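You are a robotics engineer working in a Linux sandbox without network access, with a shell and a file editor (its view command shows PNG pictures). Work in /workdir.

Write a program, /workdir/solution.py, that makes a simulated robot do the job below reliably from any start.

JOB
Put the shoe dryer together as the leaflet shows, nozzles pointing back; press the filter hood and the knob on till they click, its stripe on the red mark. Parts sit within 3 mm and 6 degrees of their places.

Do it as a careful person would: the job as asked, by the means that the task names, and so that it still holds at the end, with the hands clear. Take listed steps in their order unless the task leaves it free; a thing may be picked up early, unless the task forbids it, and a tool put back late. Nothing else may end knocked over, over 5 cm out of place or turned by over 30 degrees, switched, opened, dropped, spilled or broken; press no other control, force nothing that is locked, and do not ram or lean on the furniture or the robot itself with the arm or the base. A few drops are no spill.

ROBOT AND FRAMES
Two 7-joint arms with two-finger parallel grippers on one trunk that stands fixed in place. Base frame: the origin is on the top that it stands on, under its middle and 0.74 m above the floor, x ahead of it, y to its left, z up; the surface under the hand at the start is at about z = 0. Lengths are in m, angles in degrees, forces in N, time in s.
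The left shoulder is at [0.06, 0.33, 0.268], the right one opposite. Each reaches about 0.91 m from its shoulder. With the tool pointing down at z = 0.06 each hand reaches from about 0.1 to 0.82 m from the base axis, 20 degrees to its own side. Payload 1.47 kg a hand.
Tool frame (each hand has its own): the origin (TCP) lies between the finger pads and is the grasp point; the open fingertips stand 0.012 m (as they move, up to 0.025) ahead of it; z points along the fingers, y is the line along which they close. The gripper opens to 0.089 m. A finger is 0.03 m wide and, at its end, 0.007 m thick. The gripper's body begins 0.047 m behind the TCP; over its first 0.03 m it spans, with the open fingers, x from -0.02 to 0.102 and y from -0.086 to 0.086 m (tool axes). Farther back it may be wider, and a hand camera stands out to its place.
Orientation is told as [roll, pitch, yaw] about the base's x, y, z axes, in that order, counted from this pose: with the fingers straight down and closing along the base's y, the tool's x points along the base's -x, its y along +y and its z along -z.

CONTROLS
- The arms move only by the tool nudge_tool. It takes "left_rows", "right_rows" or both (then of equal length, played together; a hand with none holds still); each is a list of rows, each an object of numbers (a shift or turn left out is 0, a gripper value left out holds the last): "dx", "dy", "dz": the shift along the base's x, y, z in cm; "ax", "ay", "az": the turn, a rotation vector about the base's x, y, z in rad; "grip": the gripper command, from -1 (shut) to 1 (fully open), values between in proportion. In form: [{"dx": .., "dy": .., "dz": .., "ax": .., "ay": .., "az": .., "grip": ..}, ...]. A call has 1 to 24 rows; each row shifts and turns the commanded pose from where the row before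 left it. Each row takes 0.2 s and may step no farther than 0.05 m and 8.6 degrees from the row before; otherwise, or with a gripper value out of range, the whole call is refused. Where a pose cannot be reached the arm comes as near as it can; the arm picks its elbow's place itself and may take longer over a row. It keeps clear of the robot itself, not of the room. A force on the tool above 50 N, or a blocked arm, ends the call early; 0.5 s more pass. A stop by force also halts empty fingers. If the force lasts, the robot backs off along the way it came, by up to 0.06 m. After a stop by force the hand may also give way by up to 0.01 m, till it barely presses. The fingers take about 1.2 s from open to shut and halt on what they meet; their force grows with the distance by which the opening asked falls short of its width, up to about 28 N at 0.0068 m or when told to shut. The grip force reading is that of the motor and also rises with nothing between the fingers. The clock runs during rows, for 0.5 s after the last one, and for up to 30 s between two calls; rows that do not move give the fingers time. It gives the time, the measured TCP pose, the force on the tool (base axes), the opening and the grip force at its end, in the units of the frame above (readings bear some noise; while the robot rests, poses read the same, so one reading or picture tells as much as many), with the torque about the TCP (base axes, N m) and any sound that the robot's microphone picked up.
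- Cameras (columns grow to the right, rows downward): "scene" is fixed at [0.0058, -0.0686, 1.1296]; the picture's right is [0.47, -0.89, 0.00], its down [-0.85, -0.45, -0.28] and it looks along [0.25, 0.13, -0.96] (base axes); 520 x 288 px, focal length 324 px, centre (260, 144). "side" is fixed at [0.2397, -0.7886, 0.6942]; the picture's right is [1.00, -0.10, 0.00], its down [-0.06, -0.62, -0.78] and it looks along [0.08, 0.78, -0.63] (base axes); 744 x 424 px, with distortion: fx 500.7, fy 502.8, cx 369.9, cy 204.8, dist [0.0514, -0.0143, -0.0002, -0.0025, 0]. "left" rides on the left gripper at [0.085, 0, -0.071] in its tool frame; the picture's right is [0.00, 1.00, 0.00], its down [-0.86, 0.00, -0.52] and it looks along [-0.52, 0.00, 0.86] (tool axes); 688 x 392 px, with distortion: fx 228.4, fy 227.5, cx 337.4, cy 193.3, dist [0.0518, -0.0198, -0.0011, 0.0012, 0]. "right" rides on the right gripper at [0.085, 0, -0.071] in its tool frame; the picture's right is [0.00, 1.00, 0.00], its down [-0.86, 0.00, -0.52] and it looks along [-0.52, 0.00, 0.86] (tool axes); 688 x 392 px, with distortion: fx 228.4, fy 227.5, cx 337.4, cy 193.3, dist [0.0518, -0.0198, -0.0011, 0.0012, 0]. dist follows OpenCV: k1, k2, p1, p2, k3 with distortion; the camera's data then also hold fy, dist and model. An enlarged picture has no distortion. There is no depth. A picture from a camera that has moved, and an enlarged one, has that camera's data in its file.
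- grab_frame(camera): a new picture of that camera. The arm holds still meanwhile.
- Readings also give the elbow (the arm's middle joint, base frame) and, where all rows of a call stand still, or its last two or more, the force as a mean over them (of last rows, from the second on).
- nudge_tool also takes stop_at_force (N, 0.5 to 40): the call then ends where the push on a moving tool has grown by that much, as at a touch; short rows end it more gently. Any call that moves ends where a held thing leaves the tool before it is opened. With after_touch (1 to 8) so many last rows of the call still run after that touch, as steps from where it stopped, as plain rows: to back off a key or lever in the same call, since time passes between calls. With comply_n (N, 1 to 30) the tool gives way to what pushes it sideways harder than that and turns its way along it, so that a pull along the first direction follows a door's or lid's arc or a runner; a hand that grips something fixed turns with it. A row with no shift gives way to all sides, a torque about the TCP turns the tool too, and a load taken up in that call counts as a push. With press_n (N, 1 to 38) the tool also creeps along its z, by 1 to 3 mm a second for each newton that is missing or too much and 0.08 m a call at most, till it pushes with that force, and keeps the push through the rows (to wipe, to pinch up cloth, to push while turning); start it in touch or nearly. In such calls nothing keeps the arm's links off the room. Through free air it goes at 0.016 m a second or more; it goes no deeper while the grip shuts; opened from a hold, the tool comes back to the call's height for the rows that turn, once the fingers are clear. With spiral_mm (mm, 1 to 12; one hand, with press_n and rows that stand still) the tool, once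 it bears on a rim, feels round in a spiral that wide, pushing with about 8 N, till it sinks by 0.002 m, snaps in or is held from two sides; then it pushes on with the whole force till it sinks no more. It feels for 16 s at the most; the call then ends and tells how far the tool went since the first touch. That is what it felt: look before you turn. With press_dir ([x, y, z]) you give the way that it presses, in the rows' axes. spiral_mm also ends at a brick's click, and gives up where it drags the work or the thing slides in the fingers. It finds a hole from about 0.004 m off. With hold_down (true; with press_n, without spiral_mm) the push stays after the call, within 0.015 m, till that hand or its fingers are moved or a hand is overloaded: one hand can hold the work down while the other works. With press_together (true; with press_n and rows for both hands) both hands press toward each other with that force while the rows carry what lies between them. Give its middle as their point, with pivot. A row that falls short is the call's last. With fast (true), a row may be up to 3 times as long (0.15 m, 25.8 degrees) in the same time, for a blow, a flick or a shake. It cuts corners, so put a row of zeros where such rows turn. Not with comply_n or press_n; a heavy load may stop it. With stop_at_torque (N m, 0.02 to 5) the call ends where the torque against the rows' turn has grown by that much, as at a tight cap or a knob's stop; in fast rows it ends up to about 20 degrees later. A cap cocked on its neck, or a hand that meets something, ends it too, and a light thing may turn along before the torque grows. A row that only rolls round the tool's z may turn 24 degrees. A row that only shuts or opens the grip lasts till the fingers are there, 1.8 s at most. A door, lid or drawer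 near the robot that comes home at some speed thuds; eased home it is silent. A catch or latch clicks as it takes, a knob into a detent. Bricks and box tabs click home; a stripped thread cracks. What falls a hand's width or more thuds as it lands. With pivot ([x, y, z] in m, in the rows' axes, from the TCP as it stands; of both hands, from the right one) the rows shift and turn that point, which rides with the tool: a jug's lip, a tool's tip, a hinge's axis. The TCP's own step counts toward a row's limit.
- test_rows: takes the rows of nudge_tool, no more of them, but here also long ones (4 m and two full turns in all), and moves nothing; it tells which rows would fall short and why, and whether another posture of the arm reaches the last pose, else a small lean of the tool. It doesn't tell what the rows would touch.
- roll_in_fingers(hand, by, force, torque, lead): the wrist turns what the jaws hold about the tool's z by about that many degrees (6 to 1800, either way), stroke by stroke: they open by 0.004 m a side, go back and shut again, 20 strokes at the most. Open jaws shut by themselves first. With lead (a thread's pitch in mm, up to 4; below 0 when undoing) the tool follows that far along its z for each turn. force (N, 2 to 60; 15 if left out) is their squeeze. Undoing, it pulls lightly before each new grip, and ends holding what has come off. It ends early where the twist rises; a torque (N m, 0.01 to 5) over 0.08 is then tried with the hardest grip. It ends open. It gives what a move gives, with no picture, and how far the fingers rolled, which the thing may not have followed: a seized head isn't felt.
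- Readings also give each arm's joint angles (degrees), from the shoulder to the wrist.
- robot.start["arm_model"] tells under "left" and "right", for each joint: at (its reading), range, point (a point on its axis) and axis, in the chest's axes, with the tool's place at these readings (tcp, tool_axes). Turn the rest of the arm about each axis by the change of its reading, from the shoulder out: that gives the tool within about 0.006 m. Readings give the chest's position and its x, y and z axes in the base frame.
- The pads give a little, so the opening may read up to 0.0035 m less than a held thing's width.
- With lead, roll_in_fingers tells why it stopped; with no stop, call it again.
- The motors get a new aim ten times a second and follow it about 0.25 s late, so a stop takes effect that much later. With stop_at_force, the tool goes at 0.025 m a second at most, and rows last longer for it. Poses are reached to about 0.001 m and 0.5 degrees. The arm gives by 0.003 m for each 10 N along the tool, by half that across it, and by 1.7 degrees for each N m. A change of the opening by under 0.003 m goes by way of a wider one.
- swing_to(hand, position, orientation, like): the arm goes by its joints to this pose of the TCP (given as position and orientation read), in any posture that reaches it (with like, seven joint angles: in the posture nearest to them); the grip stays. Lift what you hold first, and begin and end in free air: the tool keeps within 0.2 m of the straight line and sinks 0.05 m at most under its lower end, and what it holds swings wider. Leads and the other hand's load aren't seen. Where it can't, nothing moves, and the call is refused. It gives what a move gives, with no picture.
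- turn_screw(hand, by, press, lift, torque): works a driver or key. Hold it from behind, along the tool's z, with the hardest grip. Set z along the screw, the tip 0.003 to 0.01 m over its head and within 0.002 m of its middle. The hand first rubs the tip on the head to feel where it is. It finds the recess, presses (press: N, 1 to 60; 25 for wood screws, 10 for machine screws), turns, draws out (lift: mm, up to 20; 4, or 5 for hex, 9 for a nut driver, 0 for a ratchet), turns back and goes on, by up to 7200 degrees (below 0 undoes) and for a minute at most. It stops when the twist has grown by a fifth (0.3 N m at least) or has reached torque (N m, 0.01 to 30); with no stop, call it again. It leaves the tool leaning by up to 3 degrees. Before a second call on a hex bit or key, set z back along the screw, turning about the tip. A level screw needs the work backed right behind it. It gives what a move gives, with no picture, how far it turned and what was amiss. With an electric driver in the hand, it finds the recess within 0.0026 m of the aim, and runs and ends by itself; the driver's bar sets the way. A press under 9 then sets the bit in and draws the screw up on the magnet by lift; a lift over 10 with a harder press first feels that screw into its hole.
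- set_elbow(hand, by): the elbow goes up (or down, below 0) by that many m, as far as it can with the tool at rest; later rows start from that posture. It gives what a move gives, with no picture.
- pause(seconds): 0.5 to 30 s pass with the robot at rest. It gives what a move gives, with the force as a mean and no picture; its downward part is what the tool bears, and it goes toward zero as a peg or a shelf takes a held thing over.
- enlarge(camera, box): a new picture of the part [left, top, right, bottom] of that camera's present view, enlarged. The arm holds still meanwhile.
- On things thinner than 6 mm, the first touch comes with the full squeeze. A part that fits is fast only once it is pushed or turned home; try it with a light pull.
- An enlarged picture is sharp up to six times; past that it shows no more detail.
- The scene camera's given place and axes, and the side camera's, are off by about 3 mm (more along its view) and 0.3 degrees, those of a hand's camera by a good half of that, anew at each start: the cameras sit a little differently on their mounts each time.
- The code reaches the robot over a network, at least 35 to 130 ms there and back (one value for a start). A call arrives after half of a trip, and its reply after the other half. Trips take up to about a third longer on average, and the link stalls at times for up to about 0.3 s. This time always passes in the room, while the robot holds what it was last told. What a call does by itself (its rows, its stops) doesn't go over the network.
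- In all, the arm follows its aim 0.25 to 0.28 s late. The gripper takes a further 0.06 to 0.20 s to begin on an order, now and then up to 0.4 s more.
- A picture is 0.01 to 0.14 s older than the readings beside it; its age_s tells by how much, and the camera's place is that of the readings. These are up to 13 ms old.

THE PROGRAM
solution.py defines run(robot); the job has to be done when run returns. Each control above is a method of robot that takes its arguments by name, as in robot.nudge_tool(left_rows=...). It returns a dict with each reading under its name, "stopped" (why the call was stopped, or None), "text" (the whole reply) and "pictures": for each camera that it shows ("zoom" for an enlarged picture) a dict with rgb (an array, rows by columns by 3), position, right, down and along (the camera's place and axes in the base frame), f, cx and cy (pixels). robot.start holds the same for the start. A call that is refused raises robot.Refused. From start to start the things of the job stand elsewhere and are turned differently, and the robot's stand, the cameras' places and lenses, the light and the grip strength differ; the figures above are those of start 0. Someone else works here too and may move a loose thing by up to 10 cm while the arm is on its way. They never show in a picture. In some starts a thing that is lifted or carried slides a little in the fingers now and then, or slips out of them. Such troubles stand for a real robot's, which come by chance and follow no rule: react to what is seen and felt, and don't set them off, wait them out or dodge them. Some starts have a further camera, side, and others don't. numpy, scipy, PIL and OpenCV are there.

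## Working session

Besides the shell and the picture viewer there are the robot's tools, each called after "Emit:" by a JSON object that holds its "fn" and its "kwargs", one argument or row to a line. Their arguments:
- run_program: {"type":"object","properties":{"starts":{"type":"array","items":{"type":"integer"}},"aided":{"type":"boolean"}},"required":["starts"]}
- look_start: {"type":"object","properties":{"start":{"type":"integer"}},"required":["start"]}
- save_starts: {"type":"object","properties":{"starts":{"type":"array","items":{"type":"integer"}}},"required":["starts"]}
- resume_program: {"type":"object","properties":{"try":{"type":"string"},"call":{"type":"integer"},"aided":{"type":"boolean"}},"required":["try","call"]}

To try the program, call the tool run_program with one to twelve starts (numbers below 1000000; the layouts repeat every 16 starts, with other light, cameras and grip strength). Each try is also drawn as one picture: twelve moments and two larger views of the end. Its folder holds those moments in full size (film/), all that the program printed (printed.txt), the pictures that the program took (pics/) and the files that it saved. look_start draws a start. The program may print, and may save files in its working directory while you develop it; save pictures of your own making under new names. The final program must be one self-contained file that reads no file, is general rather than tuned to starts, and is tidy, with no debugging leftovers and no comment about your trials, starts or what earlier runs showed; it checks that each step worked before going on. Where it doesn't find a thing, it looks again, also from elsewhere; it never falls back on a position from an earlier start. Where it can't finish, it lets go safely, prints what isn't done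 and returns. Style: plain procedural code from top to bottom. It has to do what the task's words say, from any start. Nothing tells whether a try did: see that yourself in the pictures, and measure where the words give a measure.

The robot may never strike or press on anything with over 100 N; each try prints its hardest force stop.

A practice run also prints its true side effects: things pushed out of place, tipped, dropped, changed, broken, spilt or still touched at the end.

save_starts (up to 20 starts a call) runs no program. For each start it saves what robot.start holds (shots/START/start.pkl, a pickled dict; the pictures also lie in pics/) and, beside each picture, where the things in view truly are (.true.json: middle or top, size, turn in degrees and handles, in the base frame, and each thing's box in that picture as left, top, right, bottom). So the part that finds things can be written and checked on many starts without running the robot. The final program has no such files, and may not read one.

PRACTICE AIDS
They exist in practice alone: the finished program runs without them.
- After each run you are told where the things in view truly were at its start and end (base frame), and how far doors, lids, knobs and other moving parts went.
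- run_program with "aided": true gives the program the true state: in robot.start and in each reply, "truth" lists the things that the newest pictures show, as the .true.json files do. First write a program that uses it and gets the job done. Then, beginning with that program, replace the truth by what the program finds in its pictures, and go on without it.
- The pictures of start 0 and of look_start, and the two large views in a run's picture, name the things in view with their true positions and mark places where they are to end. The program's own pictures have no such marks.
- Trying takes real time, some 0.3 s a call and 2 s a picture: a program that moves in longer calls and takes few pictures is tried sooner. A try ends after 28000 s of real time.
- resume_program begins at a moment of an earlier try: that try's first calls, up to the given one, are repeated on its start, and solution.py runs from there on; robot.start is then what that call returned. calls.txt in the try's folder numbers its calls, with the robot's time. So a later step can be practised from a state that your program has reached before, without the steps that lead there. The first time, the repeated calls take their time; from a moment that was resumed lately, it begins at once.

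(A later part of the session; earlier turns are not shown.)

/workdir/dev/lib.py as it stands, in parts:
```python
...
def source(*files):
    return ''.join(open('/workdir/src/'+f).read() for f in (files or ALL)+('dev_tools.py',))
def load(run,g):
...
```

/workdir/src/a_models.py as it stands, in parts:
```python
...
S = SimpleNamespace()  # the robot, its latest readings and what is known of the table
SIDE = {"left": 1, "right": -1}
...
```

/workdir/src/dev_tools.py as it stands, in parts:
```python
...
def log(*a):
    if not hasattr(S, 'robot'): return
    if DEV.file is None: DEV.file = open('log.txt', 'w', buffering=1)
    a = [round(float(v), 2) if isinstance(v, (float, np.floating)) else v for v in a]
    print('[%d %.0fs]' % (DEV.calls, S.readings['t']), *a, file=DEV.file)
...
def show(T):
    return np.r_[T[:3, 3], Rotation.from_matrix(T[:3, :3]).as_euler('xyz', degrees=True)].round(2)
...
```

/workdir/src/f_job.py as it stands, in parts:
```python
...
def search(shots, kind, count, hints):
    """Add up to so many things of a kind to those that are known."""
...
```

Emit:
{"fn": "run_program", "kwargs": {
  "starts": [0,1,2,3,5,6],
  "aided": true
}}

```text
start 0: the program ran to its end; ended at 701 s after 496 calls; force stops 0; side effects: none; picture: runs/014_start0/film.png
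truly, at the start (base frame, m): shoe dryer base middle [0.27, 0.039, 0.038], turned 135.0 degrees; short air tube middle [0.331, 0.279, 0.045], turned 39.0 degrees; shoe nozzle middle [0.377, 0.424, 0.043], turned 105.0 degrees; long air tube middle [0.322, 0.501, 0.07], turned -103.0 degrees; shoe nozzle middle [0.426, 0.329, 0.043], turned 77.0 degrees; long air tube middle [0.505, -0.238, 0.07], turned -133.0 degrees; shoe nozzle middle [0.267, -0.193, 0.043], turned -116.0 degrees; short air tube middle [0.299, -0.372, 0.045], turned 24.0 degrees; shoe nozzle middle [0.358, -0.229, 0.043], turned -179.0 degrees; air filter middle [0.173, 0.251, 0.01], turned 164.0 degrees; scent cartridge middle [0.244, -0.266, 0.02], turned 31.0 degrees; filter hood middle [0.636, 0.42, 0.013], turned -82.0 degrees; timer knob middle [0.552, -0.307, 0.009], turned 179.0 degrees; leaflet middle [0.62, 0.091, 0.133], turned -91.0 degrees
truly, at the end (base frame, m): shoe dryer base middle [0.27, 0.039, 0.038], turned 135.0 degrees; short air tube middle [0.159, 0.094, 0.101], turned -45.0 degrees; shoe nozzle middle [0.256, -0.032, 0.224], turned 136.0 degrees; long air tube middle [0.214, 0.038, 0.126], turned -44.0 degrees; shoe nozzle middle [0.2, 0.024, 0.224], turned 136.0 degrees; long air tube middle [0.27, -0.017, 0.126], turned -44.0 degrees; shoe nozzle middle [0.31, -0.085, 0.174], turned 133.0 degrees; short air tube middle [0.325, -0.071, 0.101], turned 134.0 degrees; shoe nozzle middle [0.145, 0.079, 0.174], turned 135.0 degrees; air filter middle [0.363, 0.006, 0.066], turned 135.0 degrees; scent cartridge middle [0.292, 0.077, 0.076], turned -159.0 degrees; filter hood middle [0.362, 0.007, 0.069], turned 135.0 degrees; timer knob middle [0.233, 0.136, 0.065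], turned 135.0 degrees; end cap middle [0.285, -0.61, 0.095], turned 90.0 degrees; shaft spacer middle [0.285, -0.63, 0.095], turned 90.0 degrees; new brush middle [0.41, -0.465, 0.063], turned 0.0 degrees

start 1: the program ran to its end; ended at 999 s after 677 calls; force stops 0; side effects: none; picture: runs/014_start1/film.png
truly, at the start (base frame, m): shoe dryer base middle [0.173, 0.075, 0.038], turned 98.0 degrees; short air tube middle [0.457, 0.515, 0.045], turned -158.0 degrees; shoe nozzle middle [0.406, 0.402, 0.043], turned 64.0 degrees; long air tube middle [0.304, 0.582, 0.07], turned 148.0 degrees; shoe nozzle middle [0.255, 0.406, 0.043], turned -60.0 degrees; long air tube middle [0.308, -0.163, 0.07], turned 37.0 degrees; shoe nozzle middle [0.369, -0.044, 0.043], turned 125.0 degrees; short air tube middle [0.411, -0.149, 0.045], turned 28.0 degrees; shoe nozzle middle [0.331, -0.261, 0.043], turned 152.0 degrees; air filter middle [0.222, 0.516, 0.01], turned 106.0 degrees; scent cartridge middle [0.337, 0.134, 0.02], turned 138.0 degrees; filter hood middle [0.025, 0.456, 0.013], turned -33.0 degrees; timer knob middle [0.021, -0.132, 0.009], turned -166.0 degrees; leaflet middle [0.542, 0.135, 0.133], turned -90.0 degrees; wall brush middle [0.236, 0.835, 0.096], turned -90.0 degrees
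truly, at the end (base frame, m): shoe dryer base middle [0.173, 0.075, 0.038], turned 98.0 degrees; short air tube middle [0.15, -0.046, 0.101], turned 98.0 degrees; shoe nozzle middle [0.108, 0.104, 0.224], turned 98.0 degrees; long air tube middle [0.128, 0.108, 0.126], turned -82.0 degrees; shoe nozzle middle [0.13, -0.049, 0.174], turned 99.0 degrees; long air tube middle [0.14, 0.031, 0.126], turned -83.0 degrees; shoe nozzle middle [0.096, 0.182, 0.174], turned 98.0 degrees; short air tube middle [0.117, 0.185, 0.101], turned -82.0 degrees; shoe nozzle middle [0.119, 0.028, 0.224], turned 98.0 degrees; air filter middle [0.227, -0.006, 0.066], turned -82.0 degrees; scent cartridge middle [0.214, 0.092, 0.076], turned 134.0 degrees; filter hood middle [0.227, -0.006, 0.069], turned 98.0 degrees; timer knob middle [0.201, 0.175, 0.065], turned 96.0 degrees; end cap middle [0.185, -0.51, 0.095], turned 90.0 degrees; shaft spacer middle [0.185, -0.53, 0.095], turned 90.0 degrees; worn brush middle [0.185, -0.556, 0.095], turned -90.0 degrees
Trouble: the right hand didn't get to where it should
Trouble: the right hand didn't get to where it should

start 2: the program ran to its end; ended at 690 s after 501 calls; force stops 0; side effects: none; picture: runs/014_start2/film.png
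truly, at the start (base frame, m): shoe dryer base middle [0.35, -0.005, 0.038], turned -90.0 degrees; short air tube middle [0.188, 0.327, 0.045], turned -155.0 degrees; shoe nozzle middle [0.413, 0.348, 0.043], turned -51.0 degrees; long air tube middle [0.52, 0.312, 0.07], turned 88.0 degrees; shoe nozzle middle [0.323, 0.236, 0.043], turned -84.0 degrees; long air tube middle [0.406, -0.302, 0.07], turned -160.0 degrees; shoe nozzle middle [0.166, -0.235, 0.043], turned 141.0 degrees; short air tube middle [0.498, -0.402, 0.045], turned -34.0 degrees; shoe nozzle middle [0.315, -0.398, 0.043], turned 131.0 degrees; air filter middle [0.133, 0.226, 0.01], turned -122.0 degrees; scent cartridge middle [0.469, -0.014, 0.02], turned -96.0 degrees; filter hood middle [0.112, 0.008, 0.013], turned 117.0 degrees; timer knob middle [0.216, -0.067, 0.009], turned 34.0 degrees; leaflet middle [0.615, -0.001, 0.133], turned -85.0 degrees
truly, at the end (base frame, m): shoe dryer base middle [0.35, -0.005, 0.038], turned -90.0 degrees; short air tube middle [0.39, 0.112, 0.101], turned -90.0 degrees; shoe nozzle middle [0.411, -0.044, 0.224], turned -90.0 degrees; long air tube middle [0.39, 0.034, 0.126], turned -90.0 degrees; shoe nozzle middle [0.411, 0.112, 0.174], turned -91.0 degrees; long air tube middle [0.39, -0.044, 0.126], turned 91.0 degrees; shoe nozzle middle [0.411, -0.122, 0.174], turned -90.0 degrees; short air tube middle [0.39, -0.122, 0.101], turned 90.0 degrees; shoe nozzle middle [0.41, 0.034, 0.224], turned -91.0 degrees; air filter middle [0.308, 0.083, 0.066], turned 90.0 degrees; scent cartridge middle [0.308, -0.017, 0.076], turned 90.0 degrees; filter hood middle [0.308, 0.083, 0.069], turned 90.0 degrees; timer knob middle [0.308, -0.1, 0.065],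 turned -84.0 degrees; new brush middle [0.41, -0.515, 0.063], turned 0.0 degrees; end cap middle [0.285, -0.66, 0.095], turned 90.0 degrees; shaft spacer middle [0.285, -0.68, 0.095], turned 90.0 degrees

start 3: the program ran to its end; ended at 764 s after 556 calls; force stops 0; side effects: none; picture: runs/014_start3/film.png
truly, at the start (base frame, m): shoe dryer base middle [0.375, 0.022, 0.038], turned -98.0 degrees; short air tube middle [0.325, 0.324, 0.045], turned 175.0 degrees; shoe nozzle middle [0.418, 0.43, 0.043], turned 43.0 degrees; long air tube middle [0.444, 0.255, 0.07], turned 1.0 degrees; shoe nozzle middle [0.33, 0.232, 0.043], turned -80.0 degrees; long air tube middle [0.527, -0.208, 0.07], turned -57.0 degrees; shoe nozzle middle [0.352, -0.272, 0.043], turned -155.0 degrees; short air tube middle [0.244, -0.243, 0.045], turned 141.0 degrees; shoe nozzle middle [0.488, -0.304, 0.043], turned 55.0 degrees; air filter middle [0.209, 0.073, 0.01], turned 121.0 degrees; scent cartridge middle [0.383, -0.404, 0.02], turned -138.0 degrees; filter hood middle [0.193, 0.398, 0.013], turned -134.0 degrees; timer knob middle [0.227, -0.371, 0.009], turned 85.0 degrees; leaflet middle [0.628, 0.077, 0.133], turned -93.0 degrees; new brush middle [0.41, -0.515, 0.063], turned 0.0 degrees; wheel cradle middle [0.41, -0.515, 0.013], turned -90.0 degrees
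truly, at the end (base frame, m): shoe dryer base middle [0.374, 0.022, 0.038], turned -98.0 degrees; short air tube middle [0.43, 0.132, 0.101], turned -98.0 degrees; shoe nozzle middle [0.439, 0.052, 0.224], turned -99.0 degrees; long air tube middle [0.409, -0.022, 0.126], turned -99.0 degrees; shoe nozzle middle [0.45, 0.13, 0.174], turned -98.0 degrees; long air tube middle [0.419, 0.055, 0.126], turned -98.0 degrees; shoe nozzle middle [0.429, -0.025, 0.224], turned -98.0 degrees; short air tube middle [0.398, -0.1, 0.101], turned 82.0 degrees; shoe nozzle middle [0.418, -0.102, 0.174], turned -97.0 degrees; air filter middle [0.344, 0.114, 0.066], turned 82.0 degrees; scent cartridge middle [0.332, 0.015, 0.076], turned -79.0 degrees; filter hood middle [0.345, 0.115, 0.069], turned -98.0 degrees; timer knob middle [0.32, -0.067, 0.065], turned -98.0 degrees; new brush middle [0.41, -0.515, 0.063], turned 0.0 degrees; end cap middle [0.285, -0.66, 0.095], turned 90.0 degrees; shaft spacer middle [0.285, -0.68, 0.095], turned 90.0 degrees
Trouble: the knob is not where it was seen

start 5: the program ran to its end; ended at 968 s after 676 calls; force stops 0; side effects: none; picture: runs/014_start5/film.png
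truly, at the start (base frame, m): shoe dryer base middle [0.338, -0.077, 0.038], turned -91.0 degrees; short air tube middle [0.386, 0.349, 0.045], turned -50.0 degrees; shoe nozzle middle [0.355, 0.214, 0.043], turned 112.0 degrees; long air tube middle [0.483, 0.037, 0.07], turned -74.0 degrees; shoe nozzle middle [0.397, 0.123, 0.043], turned -98.0 degrees; long air tube middle [0.065, -0.445, 0.07], turned 156.0 degrees; shoe nozzle middle [0.274, -0.319, 0.043], turned -30.0 degrees; short air tube middle [0.542, -0.472, 0.045], turned 29.0 degrees; shoe nozzle middle [0.242, -0.445, 0.043], turned 68.0 degrees; air filter middle [0.513, 0.217, 0.01], turned -97.0 degrees; scent cartridge middle [0.185, -0.145, 0.02], turned -175.0 degrees; filter hood middle [0.237, 0.31, 0.013], turned 98.0 degrees; timer knob middle [0.192, -0.27, 0.009], turned 4.0 degrees; leaflet middle [0.639, -0.07, 0.133], turned -91.0 degrees; new brush middle [0.41, -0.615, 0.063], turned 0.0 degrees; wheel cradle middle [0.41, -0.615, 0.013], turned -90.0 degrees
truly, at the end (base frame, m): shoe dryer base middle [0.338, -0.077, 0.038], turned -91.0 degrees; short air tube middle [0.381, 0.039, 0.101], turned 88.0 degrees; shoe nozzle middle [0.4, -0.04, 0.224], turned -92.0 degrees; long air tube middle [0.377, -0.117, 0.126], turned 89.0 degrees; shoe nozzle middle [0.397, -0.117, 0.224], turned -91.0 degrees; long air tube middle [0.379, -0.039, 0.126], turned -91.0 degrees; shoe nozzle middle [0.396, -0.196, 0.174], turned -91.0 degrees; short air tube middle [0.375, -0.195, 0.101], turned 89.0 degrees; shoe nozzle middle [0.402, 0.039, 0.174], turned -91.0 degrees; air filter middle [0.298, 0.011, 0.066], turned 89.0 degrees; scent cartridge middle [0.295, -0.089, 0.076],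 turned 101.0 degrees; filter hood middle [0.298, 0.012, 0.069], turned 89.0 degrees; timer knob middle [0.293, -0.171, 0.065], turned -93.0 degrees; lint filter middle [0.266, 0.585, 0.096], turned -90.0 degrees; wall brush middle [0.336, 0.585, 0.096], turned -90.0 degrees; wall brush middle [0.186, 0.585, 0.096], turned -90.0 degrees
Trouble: the cartridge is not where it was seen
Trouble: the right hand didn't get to where it should
Trouble: the right hand didn't get to where it should
Trouble: the base is not where it was

start 6: the program ran to its end; ended at 698 s after 496 calls; force stops 0; side effects: none; picture: runs/014_start6/film.png
truly, at the start (base frame, m): shoe dryer base middle [0.406, -0.074, 0.038], turned -93.0 degrees; short air tube middle [0.303, 0.195, 0.045], turned -122.0 degrees; shoe nozzle middle [0.42, 0.29, 0.043], turned 99.0 degrees; long air tube middle [0.387, 0.177, 0.07], turned -108.0 degrees; shoe nozzle middle [0.564, 0.19, 0.043], turned -144.0 degrees; long air tube middle [0.473, -0.344, 0.07], turned 71.0 degrees; shoe nozzle middle [0.365, -0.293, 0.043], turned -96.0 degrees; short air tube middle [0.263, -0.386, 0.045], turned -33.0 degrees; shoe nozzle middle [0.576, -0.412, 0.043], turned -145.0 degrees; air filter middle [0.179, -0.074, 0.01], turned -122.0 degrees; scent cartridge middle [0.206, -0.493, 0.02], turned 120.0 degrees; filter hood middle [0.148, 0.206, 0.013], turned -120.0 degrees; timer knob middle [0.227, -0.198, 0.009], turned -89.0 degrees; leaflet middle [0.628, -0.101, 0.133], turned -90.0 degrees; new brush middle [0.41, -0.615, 0.063], turned 0.0 degrees; wheel cradle middle [0.41, -0.615, 0.013], turned -90.0 degrees
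truly, at the end (base frame, m): shoe dryer base middle [0.405, -0.074, 0.038], turned -93.0 degrees; short air tube middle [0.439, -0.193, 0.101], turned -93.0 degrees; shoe nozzle middle [0.468, -0.038, 0.224], turned -93.0 degrees; long air tube middle [0.447, -0.037, 0.126], turned 88.0 degrees; shoe nozzle middle [0.471, 0.039, 0.174], turned -94.0 degrees; long air tube middle [0.443, -0.115, 0.126], turned -94.0 degrees; shoe nozzle middle [0.46, -0.194, 0.174], turned -94.0 degrees; short air tube middle [0.451, 0.041, 0.101], turned 87.0 degrees; shoe nozzle middle [0.464, -0.116, 0.224], turned -93.0 degrees; air filter middle [0.368, 0.016, 0.066], turned -93.0 degrees; scent cartridge middle [0.363, -0.084, 0.076], turned 96.0 degrees; filter hood middle [0.368, 0.016, 0.069], turned -93.0 degrees; timer knob middle [0.359, -0.167, 0.065], turned -92.0 degrees; wall brush middle [0.336, 0.585, 0.096], turned -90.0 degrees; new brush middle [0.41, -0.615, 0.063], turned 0.0 degrees; strip holder middle [0.235, 0.585, 0.02], turned -90.0 degrees
```

```bash
cd /workdir; cat > dev/ev.py <<'EOF'
import sys,glob,re,pickle,numpy as np
# summary of runs: anomalies from the log, and true motions of loose things
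for d in sorted(glob.glob(f'/workdir/runs/{sys.argv[1]}*'),key=lambda d:int(d.split('start')[1])):
    L=open(d+'/log.txt').read().split('\n')
    print('###',d.split('/')[-1],L[-2][:14])
    cur=''
    for l in L:
        if '====' in l: cur=l.split('====')[1].split('cost')[0].strip()
        f=l.split('] ',1)[-1]
        odd=any(k in l for k in ('TROUBLE','SLID','refused','blocked','spiral','top press','MISSING','pop','thud','final False','clicked','left the')) or ('stopped' in l and 'touch' not in l) or ('pushed' in l and 'hood' not in cur)
        m=re.search(r'hit (\d+)',l)
        if m and int(m.group(1))>0 and int(l[1:].split()[0])>40: odd=True
        m=re.match(r'(look|check) \[.*?\] ([-\d.]+)',f)
        if m and float(m.group(2))<0.5: odd=True
        m=re.match(r'base \[.*?\] ([-\d.]+)',f)
        if m and float(m.group(1))<0.36: odd=True
        m=re.search(r'E\((-?\d+) (-?\d+) (-?\d+)\|(-?\d+)',l)
        if m and not f.startswith('search') and (max(abs(int(m.group(1))),abs(int(m.group(2))))>2 or abs(int(m.group(4)))>2 and 'cartridge' not in cur): odd=True
        if odd: print('  ',cur[:16].ljust(16),re.sub(r' +',' ',l)[:int(sys.argv[2]) if len(sys.argv)>2 else 150])
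EOF
python dev/ev.py 014
```

```text
### 014_start0 [496 701s]    
   filter left      [103 178s] held 0.72 0.75 0.7 SLID [-0.2 -0. 0.3 -0. -0.2 0. ] 39.9 E(-1 1 -1|0)
   filter left      [109 187s] pushed off [-0.4 0.3 -0.5] F [-0.4, 0.5, 0.5] [0.06, 0.01, 0.02] 39.9
   filter left      [110 187s] held 0.5 0.79 0.68 SLID [ 0.2 0. -0.6 -0. 0.1 -0. ] 39.9 E(0 0 0|0)
   filter hood left [147 236s] held 0.4 0.78 0.76 SLID [ 0.6 0. -0.4 0. -0.8 -0. ] 53.4 E(-1 1 0|0 tilt1)
   filter hood left [149 238s] held 0.7 0.75 0.74 SLID [ 0.2 -0. 0.2 -0. 0. -0. ] 53.4 E(-1 1 0|0)
   cartridge right  [183 284s] held 0.28 0.25 0.33 SLID [ 1.1 0.5 -0.5 -0. -1.5 0.2] 25.2 E(0 1 0|-6)
   long tube left   [285 418s] held 0.6 0.55 0.67 SLID [-0. 0.6 0.1 -0.1 -0.1 0.1] 34.1 E(0 0 0|-1)
   short tube right [318 463s] held 0.65 0.68 0.65 SLID [-0. 0. 1.1 -0. -0.5 0. ] 47.9 E(-1 1 -1|0)
   nozzle right     [393 565s] pushed off [-0. -0.2 0.1] F [-1.1, -2.0, 0.9] [-0.05, -0.02, 0.0] 40.2
   nozzle right     [418 600s] held 0.66 0.59 0.67 SLID [-0.6 0.5 -0.1 0. -0. 0.1] 39.9 E(1 0 0|0)
### 014_start1 [676 999s]    
                    [54 82s] MISSING [('filter hood', 1)]
                    [84 148s] travel left h 298 stops 1 hit 300 [ 62. -49. 19. 147. -10. 74. 78.]
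                    [87 156s] travel left h 443 stops 1 hit 1100 [ 64. -19. 4. 101. 1. 99. -12.]
                    [100 177s] travel right h 297 stops 1 hit 200 [ 67. -15. 19. 123. -21. 70. 93.]
                    [103 182s] travel right h 293 stops 1 hit 600 [ 64. -25. 4. 130. 2. 75. 147.]
   filter left      [135 224s] held 0.82 0.82 0.77 SLID [-0.5 -0. 0.2 0. 0.2 -0. ] 39.9 E(0 1 0|0)
   filter hood left [156 247s] look [-1.5 0.4 0.3] 0.74 672 roomy True E(-6 4 -1|0)
   filter hood left [161 254s] closed 53.0 21.7 [-0.7 0.4 0.1] 0.66 E(-6 4 -1|0)
   filter hood left [167 266s] held 0.59 0.38 0.32 53.0 E(0 -6 -1|0)
   filter hood left [174 275s] held 0.12 0.25 0.31 SLID [-3.7 0.1 -0.3 0. 3.6 0.2] 53.0 E(0 -3 -1|0 tilt4)
   filter hood left [176 277s] held 0.24 0.37 0.4 SLID [-3.2 -0.3 -0.2 0. 0.2 0. ] 53.0 E(-1 1 0|0 tilt4)
   filter hood left [183 286s] held 0.07 0.45 0.4 SLID [-0.1 -0. -0.6 0. 0.4 0. ] 53.0 E(0 0 0|0)
   cartridge left   [215 323s] held 0.15 0.26 0.22 SLID [-0. 0. -0.8 0. -0. -0. ] 25.4 E(0 1 0|-5)
   knob right       [237 352s] travel right h 330 stops 1 hit 1100 [ 70. 4. 1. 97. 9. 74. -60.]
   knob right       [241 360s] TROUBLE the right hand didn't get to where it should
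   knob right       [247 369s] held 0.47 0.48 0.45 SLID [-0.3 0. 1.2 -0. 0.1 -0. ] 34.3 E(0 -1 -1|0)
   knob right       [266 400s] travel left h 400 stops 1 hit 900 [ 67. -17. 17. 105. -10. 111. 141.]
   knob right       [269 404s] travel left h 400 stops 1 hit 100 [-20. -40. -5. 119. -3. 101. -24.]
   knob right       [281 424s] travel right h 399 stops 1 hit 800 [ 68. -17. 17. 105. -11. 111. 141.]
   knob right       [284 428s] travel right h 399 stops 1 hit 100 [-20. -40. -5. 119. -3. 101. -24.]
   knob right       [320 498s] swing refused it found no way there; nothing moved
   knob right       [320 498s] TROUBLE the right hand didn't get to where it should
   knob right       [345 536s] travel left h 400 stops 1 hit 900 [ 67. -17. 17. 105. -10. 111. 141.]
   knob right       [348 540s] travel left h 399 stops 1 hit 100 [-20. -40. -5. 119. -3. 101. -24.]
   knob right       [360 559s] travel right h 399 stops 1 hit 700 [ 68. -17. 17. 105. -11. 111. 141.]
   knob right       [363 563s] travel right h 399 stops 1 hit 100 [-20. -40. -5. 119. -3. 101. -24.]
   knob right       [403 641s] held 0.43 0.46 0.44 SLID [-0.2 -0. -0.4 0. 0.2 -0. ] 34.0 E(0 -1 0|1 tilt1)
   knob right       [409 650s] pushed off [ 0.3 -0.9 0.5] F [0.6, -3.7, 1.2] [-0.03, 0.0, 0.03] 34.0
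   nozzle left      [561 846s] travel left h 272 stops 1 hit 100 [ 63. -19. 18. 128. -5. 69. 90.]
   nozzle left      [566 858s] held 0.38 0.41 0.54 SLID [-0.7 -0.7 0.7 -0. 0.8 -0. ] 40.9 E(-1 0 -2|0)
   nozzle left      [582 873s] travel left h 204 stops 1 hit 100 [ 22. 6. 23. 114. 8. 62. -105.]
   nozzle right     [662 982s] held 0.31 0.52 0.67 SLID [ 1.3 -0.5 3.5 -0. 5.5 0.4] 40.0 E(0 0 -1|0 tilt6)
### 014_start2 [501 690s]    
   filter left      [120 197s] base [-0.1 -0.4 -0. ] 0.33 2667 E(0 0 2|0)
   cartridge left   [166 254s] look [-0.3 -0.6 7.5] 0.42 110 roomy True E(0 0 0|1)
   knob right       [211 314s] held 0.42 0.48 0.47 SLID [-0.1 -0. 0.9 0. 0.1 0. ] 34.2 E(-1 -1 -2|-1)
   knob right       [218 324s] clicked True off [-0.1 1.2 -4. ] F [-8.3, -3.8, 13.6] [-0.09, 0.14, -0.07] 33.8
   knob right       [219 324s] held 0.01 0.39 0.37 SLID [-0. -0. -4.6 -0. -0. 0. ] 33.8 E(1 1 1|-6)
   knob right       [223 328s] check [ 0.4 -0.1 -0.9 0.1 -0. 4. ] 0.83 E(1 0 0|-6)
   long tube right  [284 410s] held 0.65 0.69 0.71 SLID [-0.6 0.4 -0.3 0. 0.5 -0.4] 34.1 E(1 0 -1|0)
   short tube left  [316 450s] pushed off [ 0.5 -0.7 16.6] F [-0.3, -1.1, 1.5] [-0.08, 0.02, 0.01] 48.1
   short tube right [352 498s] held 0.7 0.7 0.64 SLID [-0.1 0. 0.4 0. -0.2 0. ] 47.9 E(0 1 -1|0)
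   nozzle right     [384 540s] held 0.61 0.58 0.63 SLID [-0.7 -0.5 -0.2 -0.1 -0.3 0.3] 39.1 E(1 0 0|0)
   nozzle right     [454 630s] held 0.54 0.52 0.59 SLID [-1. -0.5 0.3 0. 1. -0.2] 39.8 E(1 0 -2|0)
   nozzle left      [489 673s] base [0.1 0.2 0.1] 0.34 1267 E(0 0 2|0)
### 014_start3 [556 764s]    
   filter left      [116 192s] held 0.83 0.84 0.78 SLID [ 0.2 0. 0.3 0. 0.1 -0. ] 39.9 E(0 1 0|0)
   filter hood left [142 221s] held 0.84 0.85 0.81 SLID [ 0.9 0. -0.1 0. -0.1 -0. ] 52.9 E(-1 -1 0|0)
   knob right       [209 296s] look [ 0.9 0.4 -82.3] 0.03 116 roomy True E(51 -32 0|-58)
   knob right       [209 296s] TROUBLE the knob is not where it was seen
   knob right       [222 316s] travel left h 399 stops 1 hit 900 [ 67. -17. 17. 105. -10. 111. 141.]
   knob right       [225 320s] travel left h 400 stops 1 hit 100 [-20. -40. -5. 119. -3. 101. -24.]
   knob right       [237 339s] travel right h 399 stops 1 hit 800 [ 68. -17. 17. 105. -11. 111. 141.]
   knob right       [240 343s] travel right h 399 stops 1 hit 100 [-20. -40. -5. 119. -3. 101. -24.]
   short tube right [385 548s] held 0.64 0.68 0.64 SLID [-0.1 0. 0.6 -0. 0.3 -0. ] 48.1 E(-1 1 -1|0)
   short tube left  [418 590s] held 0.6 0.62 0.58 SLID [0.4 0. 0.3 0. 0.2 0. ] 47.7 E(0 -1 -1|0 tilt1)
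   nozzle right     [476 665s] held 0.33 0.32 0.4 SLID [ 0.2 0.6 0.7 -0. 0.4 -0.6] 40.1 E(1 1 -2|1)
   nozzle left      [509 707s] held 0.38 0.33 0.43 SLID [0.4 0.6 0.2 0. 0.4 0. ] 40.2 E(0 0 -1|0)
   nozzle right     [549 755s] held 0.6 0.54 0.63 SLID [-1.7 0.5 0.6 0. -0.5 -0.1] 40.1 E(2 0 -1|0)
### 014_start5 [674 964s]    
   filter left      [109 175s] held -0.28 0.74 0.78 SLID [-1.2 0.7 -0.4 0. -0.2 0.1] 40.0 E(1 -1 1|0)
   filter hood left [151 221s] travel left h 181 stops 1 hit 2 [-20. -40. -5. 119. -3. 101. -24.]
   cartridge right  [163 238s] look [-6.9 1.7 0.8] 0.0 117 roomy True E(42 -44 0|6)
   cartridge right  [163 238s] TROUBLE the cartridge is not where it was seen
   cartridge right  [176 257s] travel left h 450 stops 1 hit 800 [ 73. -13. 13. 93. -13. 120. 141.]
   cartridge right  [180 263s] travel left h 402 stops 1 hit 100 [-20. -40. -5. 119. -3. 101. -24.]
   cartridge right  [192 282s] travel right h 400 stops 1 hit 800 [ 68. -17. 17. 105. -11. 111. 141.]
   cartridge right  [195 286s] travel right h 400 stops 1 hit 100 [-20. -40. -5. 119. -3. 101. -24.]
   cartridge right  [235 361s] held 0.17 0.23 0.18 SLID [ 0. -0. 1.1 0. -0. -0. ] 25.5 E(-2 0 -1|-12)
   knob right       [263 391s] swing refused it found no way there; nothing moved
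   knob right       [263 391s] TROUBLE the right hand didn't get to where it should
   knob right       [264 393s] swing refused it found no way there; nothing moved
   knob right       [264 393s] TROUBLE the right hand didn't get to where it should
   knob right       [268 398s] held 0.79 0.8 0.76 SLID [-0.7 0. 1.1 -0. -0.3 0. ] 32.0 E(0 0 -1|0)
   knob right       [287 430s] travel left h 450 stops 1 hit 800 [ 73. -13. 13. 93. -13. 120. 141.]
   knob right       [291 435s] travel left h 399 stops 1 hit 100 [-20. -40. -5. 119. -3. 101. -24.]
   knob right       [303 454s] travel right h 450 stops 1 hit 800 [ 73. -13. 13. 93. -13. 120. 141.]
   knob right       [307 460s] travel right h 399 stops 1 hit 100 [-20. -40. -5. 119. -3. 101. -24.]
   knob right       [354 538s] held 0.54 0.57 0.5 SLID [-0. 0. 0.6 0. 0.1 0. ] 34.0 E(0 -1 0|2)
   long tube right  [379 573s] held 0.27 0.24 0.6 SLID [ 0.6 1.2 -0. -0. -0.1 1.1] 33.7 E(0 -1 0|0)
   long tube right  [411 614s] held 0.43 0.56 0.57 SLID [-2.7 -0.2 -0.9 0. 0.2 -0.3] 47.7 E(1 -2 1|0)
   long tube right  [418 622s] held 0.51 0.55 0.36 SLID [ 0.1 -0. -0.2 0. 0.5 0. ] 47.7 E(0 -2 1|-1)
   short tube right [445 656s] held 0.66 0.69 0.63 SLID [ 0. 0. 0.5 0. -0.1 0. ] 47.9 E(0 0 0|0)
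   short tube right [452 668s] pushed off [ 0.7 0.7 -0.2] F [-3.0, 1.5, 1.3] [0.05, 0.12, 0.02] 47.9
   short tube left  [479 703s] held 0.52 0.6 0.54 SLID [-0.9 0. -0.5 0. -0.7 0. ] 48.0 E(0 -1 0|0)
   short tube left  [486 712s] held 0.49 0.5 0.56 SLID [ 0.5 -0.2 0.8 -0. 1.7 0.1] 48.0 E(1 -1 -1|-1 tilt1)
   nozzle right     [550 798s] held 0.28 0.26 0.33 SLID [-0.8 -0.6 -0.4 0. -0.1 -0.3] 39.9 E(1 0 -1|0)
   nozzle right     [611 877s] held 0.56 0.69 0.68 SLID [-0.5 0. -0.7 0. -0.7 -0. ] 40.4 E(0 1 0|0)
   nozzle right     [618 885s] held 0.63 0.6 0.67 SLID [-0.8 -0.4 0.5 -0. -0.8 -0.2] 40.4 E(1 0 0|0 tilt1)
   nozzle right     [622 889s] base [ 0. 0. -0.] 0.0 0 E(0 0 2|0)
   nozzle right     [622 889s] TROUBLE the base is not where it was
   nozzle right     [634 907s] travel left h 400 stops 1 hit 900 [ 67. -17. 17. 105. -10. 111. 141.]
   nozzle right     [637 911s] travel left h 400 stops 1 hit 100 [-20. -40. -5. 119. -3. 101. -24.]
   nozzle right     [649 930s] travel right h 450 stops 1 hit 800 [ 73. -13. 13. 93. -13. 120. 141.]
### 014_start6 [496 698s]    
   filter left      [110 193s] pushed off [-0.1 -0.6 3.8] F [-0.2, -0.4, 0.0] [-0.03, 0.0, -0.03] 40.1
   filter left      [111 193s] held 0.09 0.83 0.77 SLID [ 0.1 -0. 3.6 0. 0.4 0. ] 40.1 E(0 -1 0|0)
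   filter hood left [120 199s] travel left h 219 stops 1 hit 200 [ 80. -48. 4. 157. -15. 95. 144.]
   filter hood left [131 215s] travel left h 384 stops 1 hit 300 [ 63. 16. -8. 73. -17. 116. 138.]
   filter hood left [136 225s] held 0.63 0.85 0.8 SLID [-0.4 -0. 3. 0. 1.1 0. ] 53.0 E(0 -1 0|0 tilt2)
   long tube right  [245 358s] held 0.63 0.7 0.66 SLID [-0.5 -0. -0.6 0. -0.4 -0. ] 34.0 E(1 1 0|1)
   long tube right  [252 367s] held 0.74 0.75 0.69 SLID [-0.1 0. 0.7 -0. 0.3 0. ] 34.0 E(0 1 -1|1)
   short tube left  [346 492s] held 0.37 0.76 0.68 SLID [0.5 0. 3.8 0. 0.1 0. ] 47.9 E(1 1 0|0)
   nozzle right     [382 541s] held 0.47 0.55 0.55 SLID [-2.2 -0. -2.7 0. 2.8 0. ] 39.6 E(1 1 0|0 tilt3)
   nozzle left      [415 590s] held 0.25 0.36 0.41 SLID [-3.5 -0.5 -1.6 -0. 2.3 -0.3] 39.2 E(1 0 -2|0 tilt4)
   nozzle left      [422 599s] held 0.35 0.39 0.39 SLID [ 0.1 0. -2.8 0. 0.2 0. ] 39.2 E(1 -1 0|1 tilt2)
   nozzle right     [449 635s] held 0.4 0.5 0.51 SLID [-2.7 0.1 -1.9 0. 2.4 0.1] 39.4 E(1 1 -1|0 tilt2)
```

```bash
cd /workdir && cat > dev/lg.sh <<'EOF'
#!/bin/bash
# lg.sh run from to
awk -v a=$2 -v b=$3 '{c=substr($1,2)+0; if (c>=a && c<=b) print}' /workdir/runs/$1/log.txt | tr -s ' ' | cut -c1-${4:-170}
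EOF
chmod +x dev/lg.sh; dev/lg.sh 014_start2 211 224; echo; for s in 0 1 3 5 6; do awk '/==== knob/{f=1} /==== long/{f=0} f' runs/014_start$s/log.txt | grep -e snap -e lowered -e pushed -e check -e seat| tr -s ' ' | cut -c1-130; done; echo; dev/lg.sh 014_start1 228 242;  dev/lg.sh 014_start1 305 321; echo; dev/lg.sh 014_start5 250 275
```

```text
[211 314s] held 0.42 0.48 0.47 SLID [-0.1 -0. 0.9 0. 0.1 0. ] 34.2 E(-1 -1 -2|-1)
[213 314s] base [0.4 0.5 0. ] 0.73 1097 E(1 0 2|0)
[217 321s] nudge_tool stopped in row 5 (right hand): touch
[217 321s] lowered off [-1. -0.7 0.2] F [-1.1, -0.2, 0.6] [0.02, 0.01, 0.01] 34.2
[218 324s] nudge_tool heard: snap
[218 324s] clicked True off [-0.1 1.2 -4. ] F [-8.3, -3.8, 13.6] [-0.09, 0.14, -0.07] 33.8
[219 324s] held 0.01 0.39 0.37 SLID [-0. -0. -4.6 -0. -0. 0. ] 33.8 E(1 1 1|-6)
[219 324s] seat [-0.1 1.1 0.6] [-0.2 0. 0.2] True
[220 327s] open [-0.3, -0.6, 0.7]
[223 328s] base [ 0.1 -0.1 -0. ] 0.7 1173 E(1 0 2|0)
[223 328s] check [ 0.4 -0.1 -0.9 0.1 -0. 4. ] 0.83 E(1 0 0|-6)
[223 328s] travel right h 193 stops 1 hit -0 [-20. -40. -5. 119. -3. 101. -24.]

[223 336s] nudge_tool heard: snap | stopped in row 5 (right hand): touch
[223 336s] lowered off [ 0.1 -0.8 0. ] F [-0.2, -1.1, -1.8] [-0.01, 0.03, 0.02] 34.3
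[224 336s] seat [ 0.1 -1. -0. ] [-0.2 -0. 0.1] True
[228 340s] check [ 0. -0.2 -0.6 0.3 0.1 -0.7] 0.85 E(0 0 0|0)
[251 376s] lowered off [ 1. 0.1 -1.2] F [0.2, -0.4, 0.5] [0.0, -0.02, -0.01] 34.3
[327 508s] lowered off [-0.2 0.4 0.1] F [-0.8, -0.1, 0.4] [-0.01, -0.01, -0.05] 34.4
[408 647s] lowered off [ 0.5 -0.7 7.1] F [-0.3, -0.9, -0.4] [-0.06, 0.01, 0.01] 34.0
[409 650s] nudge_tool heard: snap | stopped in row 13 (right hand): touch
[409 650s] pushed off [ 0.3 -0.9 0.5] F [0.6, -3.7, 1.2] [-0.03, 0.0, 0.03] 34.0
[410 650s] seat [ 0.2 -1.1 0.5] [-0.3 0.2 -0.1] True
[414 654s] check [ 0.1 0.4 -0.3 -0.1 0. -2.9] 0.77 E(1 0 0|2)
[286 425s] nudge_tool heard: snap | stopped in row 5 (right hand): touch
[286 425s] lowered off [ 0.2 -0.4 0.2] F [2.1, -1.3, -2.8] [0.0, -0.18, -0.04] 32.0
[287 425s] seat [ 0.2 -0.5 0.2] [-0.1 -0.1 0.1] True
[291 429s] check [-0.2 0.4 -0.3 0.1 -0.1 0.5] 0.82 E(0 1 0|0)
[272 404s] lowered off [ 0.1 0.5 -0.9] F [0.6, 0.6, 0.6] [-0.01, -0.01, -0.03] 32.0
[353 538s] nudge_tool heard: snap | stopped in row 4 (right hand): touch
[353 538s] lowered off [-0.5 -0.1 0.3] F [-1.2, -0.9, -2.4] [0.01, 0.06, 0.03] 34.0
[354 538s] seat [-0.4 -0.1 -0.3] [-0.1 -0.3 -0. ] True
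[358 542s] check [-0.4 -0.1 -0.7 0.2 -0. -0.7] 0.83 E(0 -1 0|2)
[219 325s] nudge_tool heard: snap | stopped in row 5 (right hand): touch
[219 325s] lowered off [ 0.4 -0.1 0.3] F [3.1, 3.9, -3.2] [0.08, -0.07, -0.01] 34.5
[220 325s] seat [ 0.4 -0.1 0.3] [-0.1 -0. -0.1] True
[224 329s] check [ 0.1 -0.1 -0.6 0.1 0.2 0.1] 0.82 E(0 0 0|-1)

[231 342s] look [-1.1 0.5 -7.6] 0.88 114 roomy True E(-1 0 0|0)
[236 350s] closed 34.3 22.1 [ 0.2 -0.4 0.1] 0.81 E(0 1 0|0)
[237 352s] travel right h 330 stops 1 hit 1100 [ 70. 4. 1. 97. 9. 74. -60.]
[241 360s] nudge_tool right hand out of reach, approached as far as the arm can: row 6 (row 6: the arm would meet the other arm; short by 0.027 m and 0.0 degrees)
[241 360s] TROUBLE the right hand didn't get to where it should
[241 360s] travel right h 159 stops 2 hit -0 [ 2. -17. 5. 150. 1. 37. 6.]
[308 456s] ==== knob right cost 3.54 lean 10 width 34 final True [ 444.8 -286.9]
[309 480s] travel right h 187 stops 1 hit 0 [ 20. -20. -16. 146. 0. 45. -33.]
[313 487s] look [ 2.1 -0. -7. ] 0.81 114 roomy True E(1 0 0|1)
[318 494s] closed 34.4 21.8 [0.8 0. 0. ] 0.57 E(0 0 0|1)
[319 496s] travel right h 154 stops 1 hit 0 [ 61. 15. 10. 112. 10. 54. -93.]
[320 498s] swing refused it found no way there; nothing moved
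[320 498s] TROUBLE the right hand didn't get to where it should
[320 498s] travel right h 60 stops 1 hit 0 [ 92. -0. -83. 153. -6. 17. 15.]

[250 373s] ==== knob right cost 6.74 lean 30 width 34 final True [ 192.2 -270.5]
[251 375s] travel right h 212 stops 1 hit 0 [ 56. -48. -1. 158. -16. 96. 150.]
[256 382s] look [-0.5 -0.1 6.4] 0.86 114 roomy True E(0 -1 0|0)
[261 388s] closed 32.0 28.4 [-0.4 0. 0. ] 0.75 E(-1 -1 0|0)
[262 390s] travel right h 107 stops 1 hit 0 [ 18. -4. 6. 139. 13. 73. -162.]
[263 391s] swing refused it found no way there; nothing moved
[263 391s] TROUBLE the right hand didn't get to where it should
[263 391s] travel right h 161 stops 1 hit 0 [ -13. 4. 6. 124. 11. 81. -162.]
[264 393s] swing refused it found no way there; nothing moved
[264 393s] TROUBLE the right hand didn't get to where it should
[264 393s] travel right h 136 stops 1 hit 0 [ 22. 6. -15. 125. -10. 77. 162.]
[268 398s] held 0.79 0.8 0.76 SLID [-0.7 0. 1.1 -0. -0.3 0. ] 32.0 E(0 0 -1|0)
[272 404s] nudge_tool stopped in row 4 (right hand): touch
[272 404s] lowered off [ 0.1 0.5 -0.9] F [0.6, 0.6, 0.6] [-0.01, -0.01, -0.03] 32.0
[273 406s] open [0.0, -0.4, 0.1]
[275 410s] travel right h 300 stops 1 hit 0 [-20. -40. -5. 119. -3. 101. -24.]
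```

```bash
cd /workdir/dev && cat > t_mount.py <<'EOF'
from lib import *
exec(source())
np.set_printoptions(precision=2)
for run in ('014_start0','014_start5','014_start6'):
    d=load(run,globals())
    for h in SIDE:
        D=np.array([show(inv(S.mount[h])@inv(s.tool)@s.camera) for s in d['shots'] if s.hand==h])
        print(run,h,len(D),D.mean(0),D.std(0),abs(D).max(0), 'err',show(S.mount_error[h]))
d=load('014_start5',globals())
for s in d['shots']:
    if 368<s.call<392 or 100<s.call<118: print(s.call,s.tag,show(inv(S.mount[s.hand])@inv(s.tool)@s.camera))
EOF
python t_mount.py; sed -n '100,112p' ../runs/014_start5/calls.txt | cut -c1-200; ./lg.sh 014_start5 95 120
```

```text
014_start0 left 62 [-0.42 -0.71 -0.25 -0.03 -0.02 -0.  ] [0.28 0.25 0.18 0.03 0.04 0.03] [1.13 1.22 0.63 0.08 0.13 0.07] err [ 0.46  0.29  0.44  0.02 -0.08  0.05]
014_start0 right 58 [ 0.   -0.51 -0.23  0.03 -0.02 -0.02] [0.42 0.4  0.2  0.03 0.03 0.03] [0.72 1.18 0.64 0.1  0.11 0.07] err [-0.6   0.39 -1.29  0.03  0.01  0.22]
014_start5 left 60 [ 0.15  0.13 -0.21  0.02  0.18  0.08] [0.22 0.21 0.14 0.11 0.08 0.04] [0.63 0.44 0.57 0.21 0.3  0.18] err [-0.03 -0.79 -0.41  0.02 -0.04 -0.24]
014_start5 right 96 [-0.28 -0.27 -0.43  0.04  0.17  0.02] [0.29 0.27 0.19 0.09 0.09 0.07] [0.85 0.75 0.86 0.2  0.33 0.16] err [ 1.26  0.19 -1.8   0.03  0.09 -0.03]
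014_start6 left 57 [ 0.05 -0.44  0.1   0.06  0.03  0.05] [0.23 0.24 0.2  0.04 0.04 0.04] [0.45 1.01 0.6  0.14 0.1  0.13] err [0.07 1.6  0.71 0.14 0.21 0.06]
014_start6 right 59 [ 0.11 -0.52 -0.33  0.    0.03  0.01] [0.23 0.35 0.28 0.05 0.03 0.03] [0.7  1.14 0.83 0.11 0.11 0.08] err [ 0.15  0.07  2.73 -0.15 -0.2   0.08]
101 pick filter [-0.37 -0.12 -0.54  0.21  0.14  0.07]
109 insert filter [ 0.38  0.44 -0.2  -0.09  0.19  0.14]
110 insert filter [ 0.38  0.44 -0.2  -0.09  0.19  0.15]
111 insert filter [ 0.38  0.44 -0.2  -0.09  0.19  0.15]
116 insert filter [ 0.13  0.2  -0.17 -0.11  0.12  0.1 ]
373 pick long tube [-0.84 -0.11 -0.42  0.05  0.03 -0.05]
379 insert long tube [-0.11 -0.62 -0.68  0.07  0.3   0.11]
380 insert long tube [-0.11 -0.64 -0.45  0.05  0.31  0.12]
381 insert long tube [-0.11 -0.64 -0.45  0.05  0.31  0.12]
386 insert long tube [ 0.25 -0.51 -0.55  0.05  0.23  0.08]
389 check long tube [-0.35 -0.3  -0.3   0.03  0.25  0.07]
390 check long tube [-0.35 -0.3  -0.3   0.03  0.25  0.08]
100 161.8 s nudge_tool
101 161.9 s enlarge
102 163.3 s nudge_tool
103 165.3 s nudge_tool
104 168.3 s swing_to
105 169.5 s pause
106 172.3 s swing_to
107 173.4 s pause
108 175.0 s nudge_tool
109 175.0 s enlarge
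110 175.5 s enlarge
111 175.6 s enlarge
112 177.4 s nudge_tool
[96 155s] look [ 0.7 -1.1 0.5] 0.91 770 roomy True E(0 0 0|0)
[101 162s] closed 40.0 28.0 [-0.4 0.9 0.1] 0.9 E(0 -1 0|0)
[102 163s] travel left h 160 stops 2 hit 0 [ 51. -8. 3. 138. 1. 50. 141.]
[109 175s] held -0.28 0.74 0.78 SLID [-1.2 0.7 -0.4 0. -0.2 0.1] 40.0 E(1 -1 1|0)
[111 175s] base [-0.3 0.3 0.2] 0.59 1739 E(0 -1 2|0)
[115 182s] nudge_tool stopped in row 4 (left hand): touch
[115 182s] lowered off [ 0.3 -0.2 0.8] F [-0.2, 0.3, 0.3] [0.01, -0.02, -0.02] 40.0
[116 182s] held 0.87 0.84 0.79 40.0 E(0 0 1|0)
[116 182s] seat [ 0.2 -0.2 0.8] [-0.1 0.3 -0.1] False
[117 184s] open [0.5, 0.1, 0.0]
[120 186s] base [-0.4 -0.2 -0. ] 0.62 2033 E(0 0 2|0)
[120 186s] check [ 0.5 0.2 0.6 -0.1 0.1 -0. ] 0.94 E(0 0 0|0)
```

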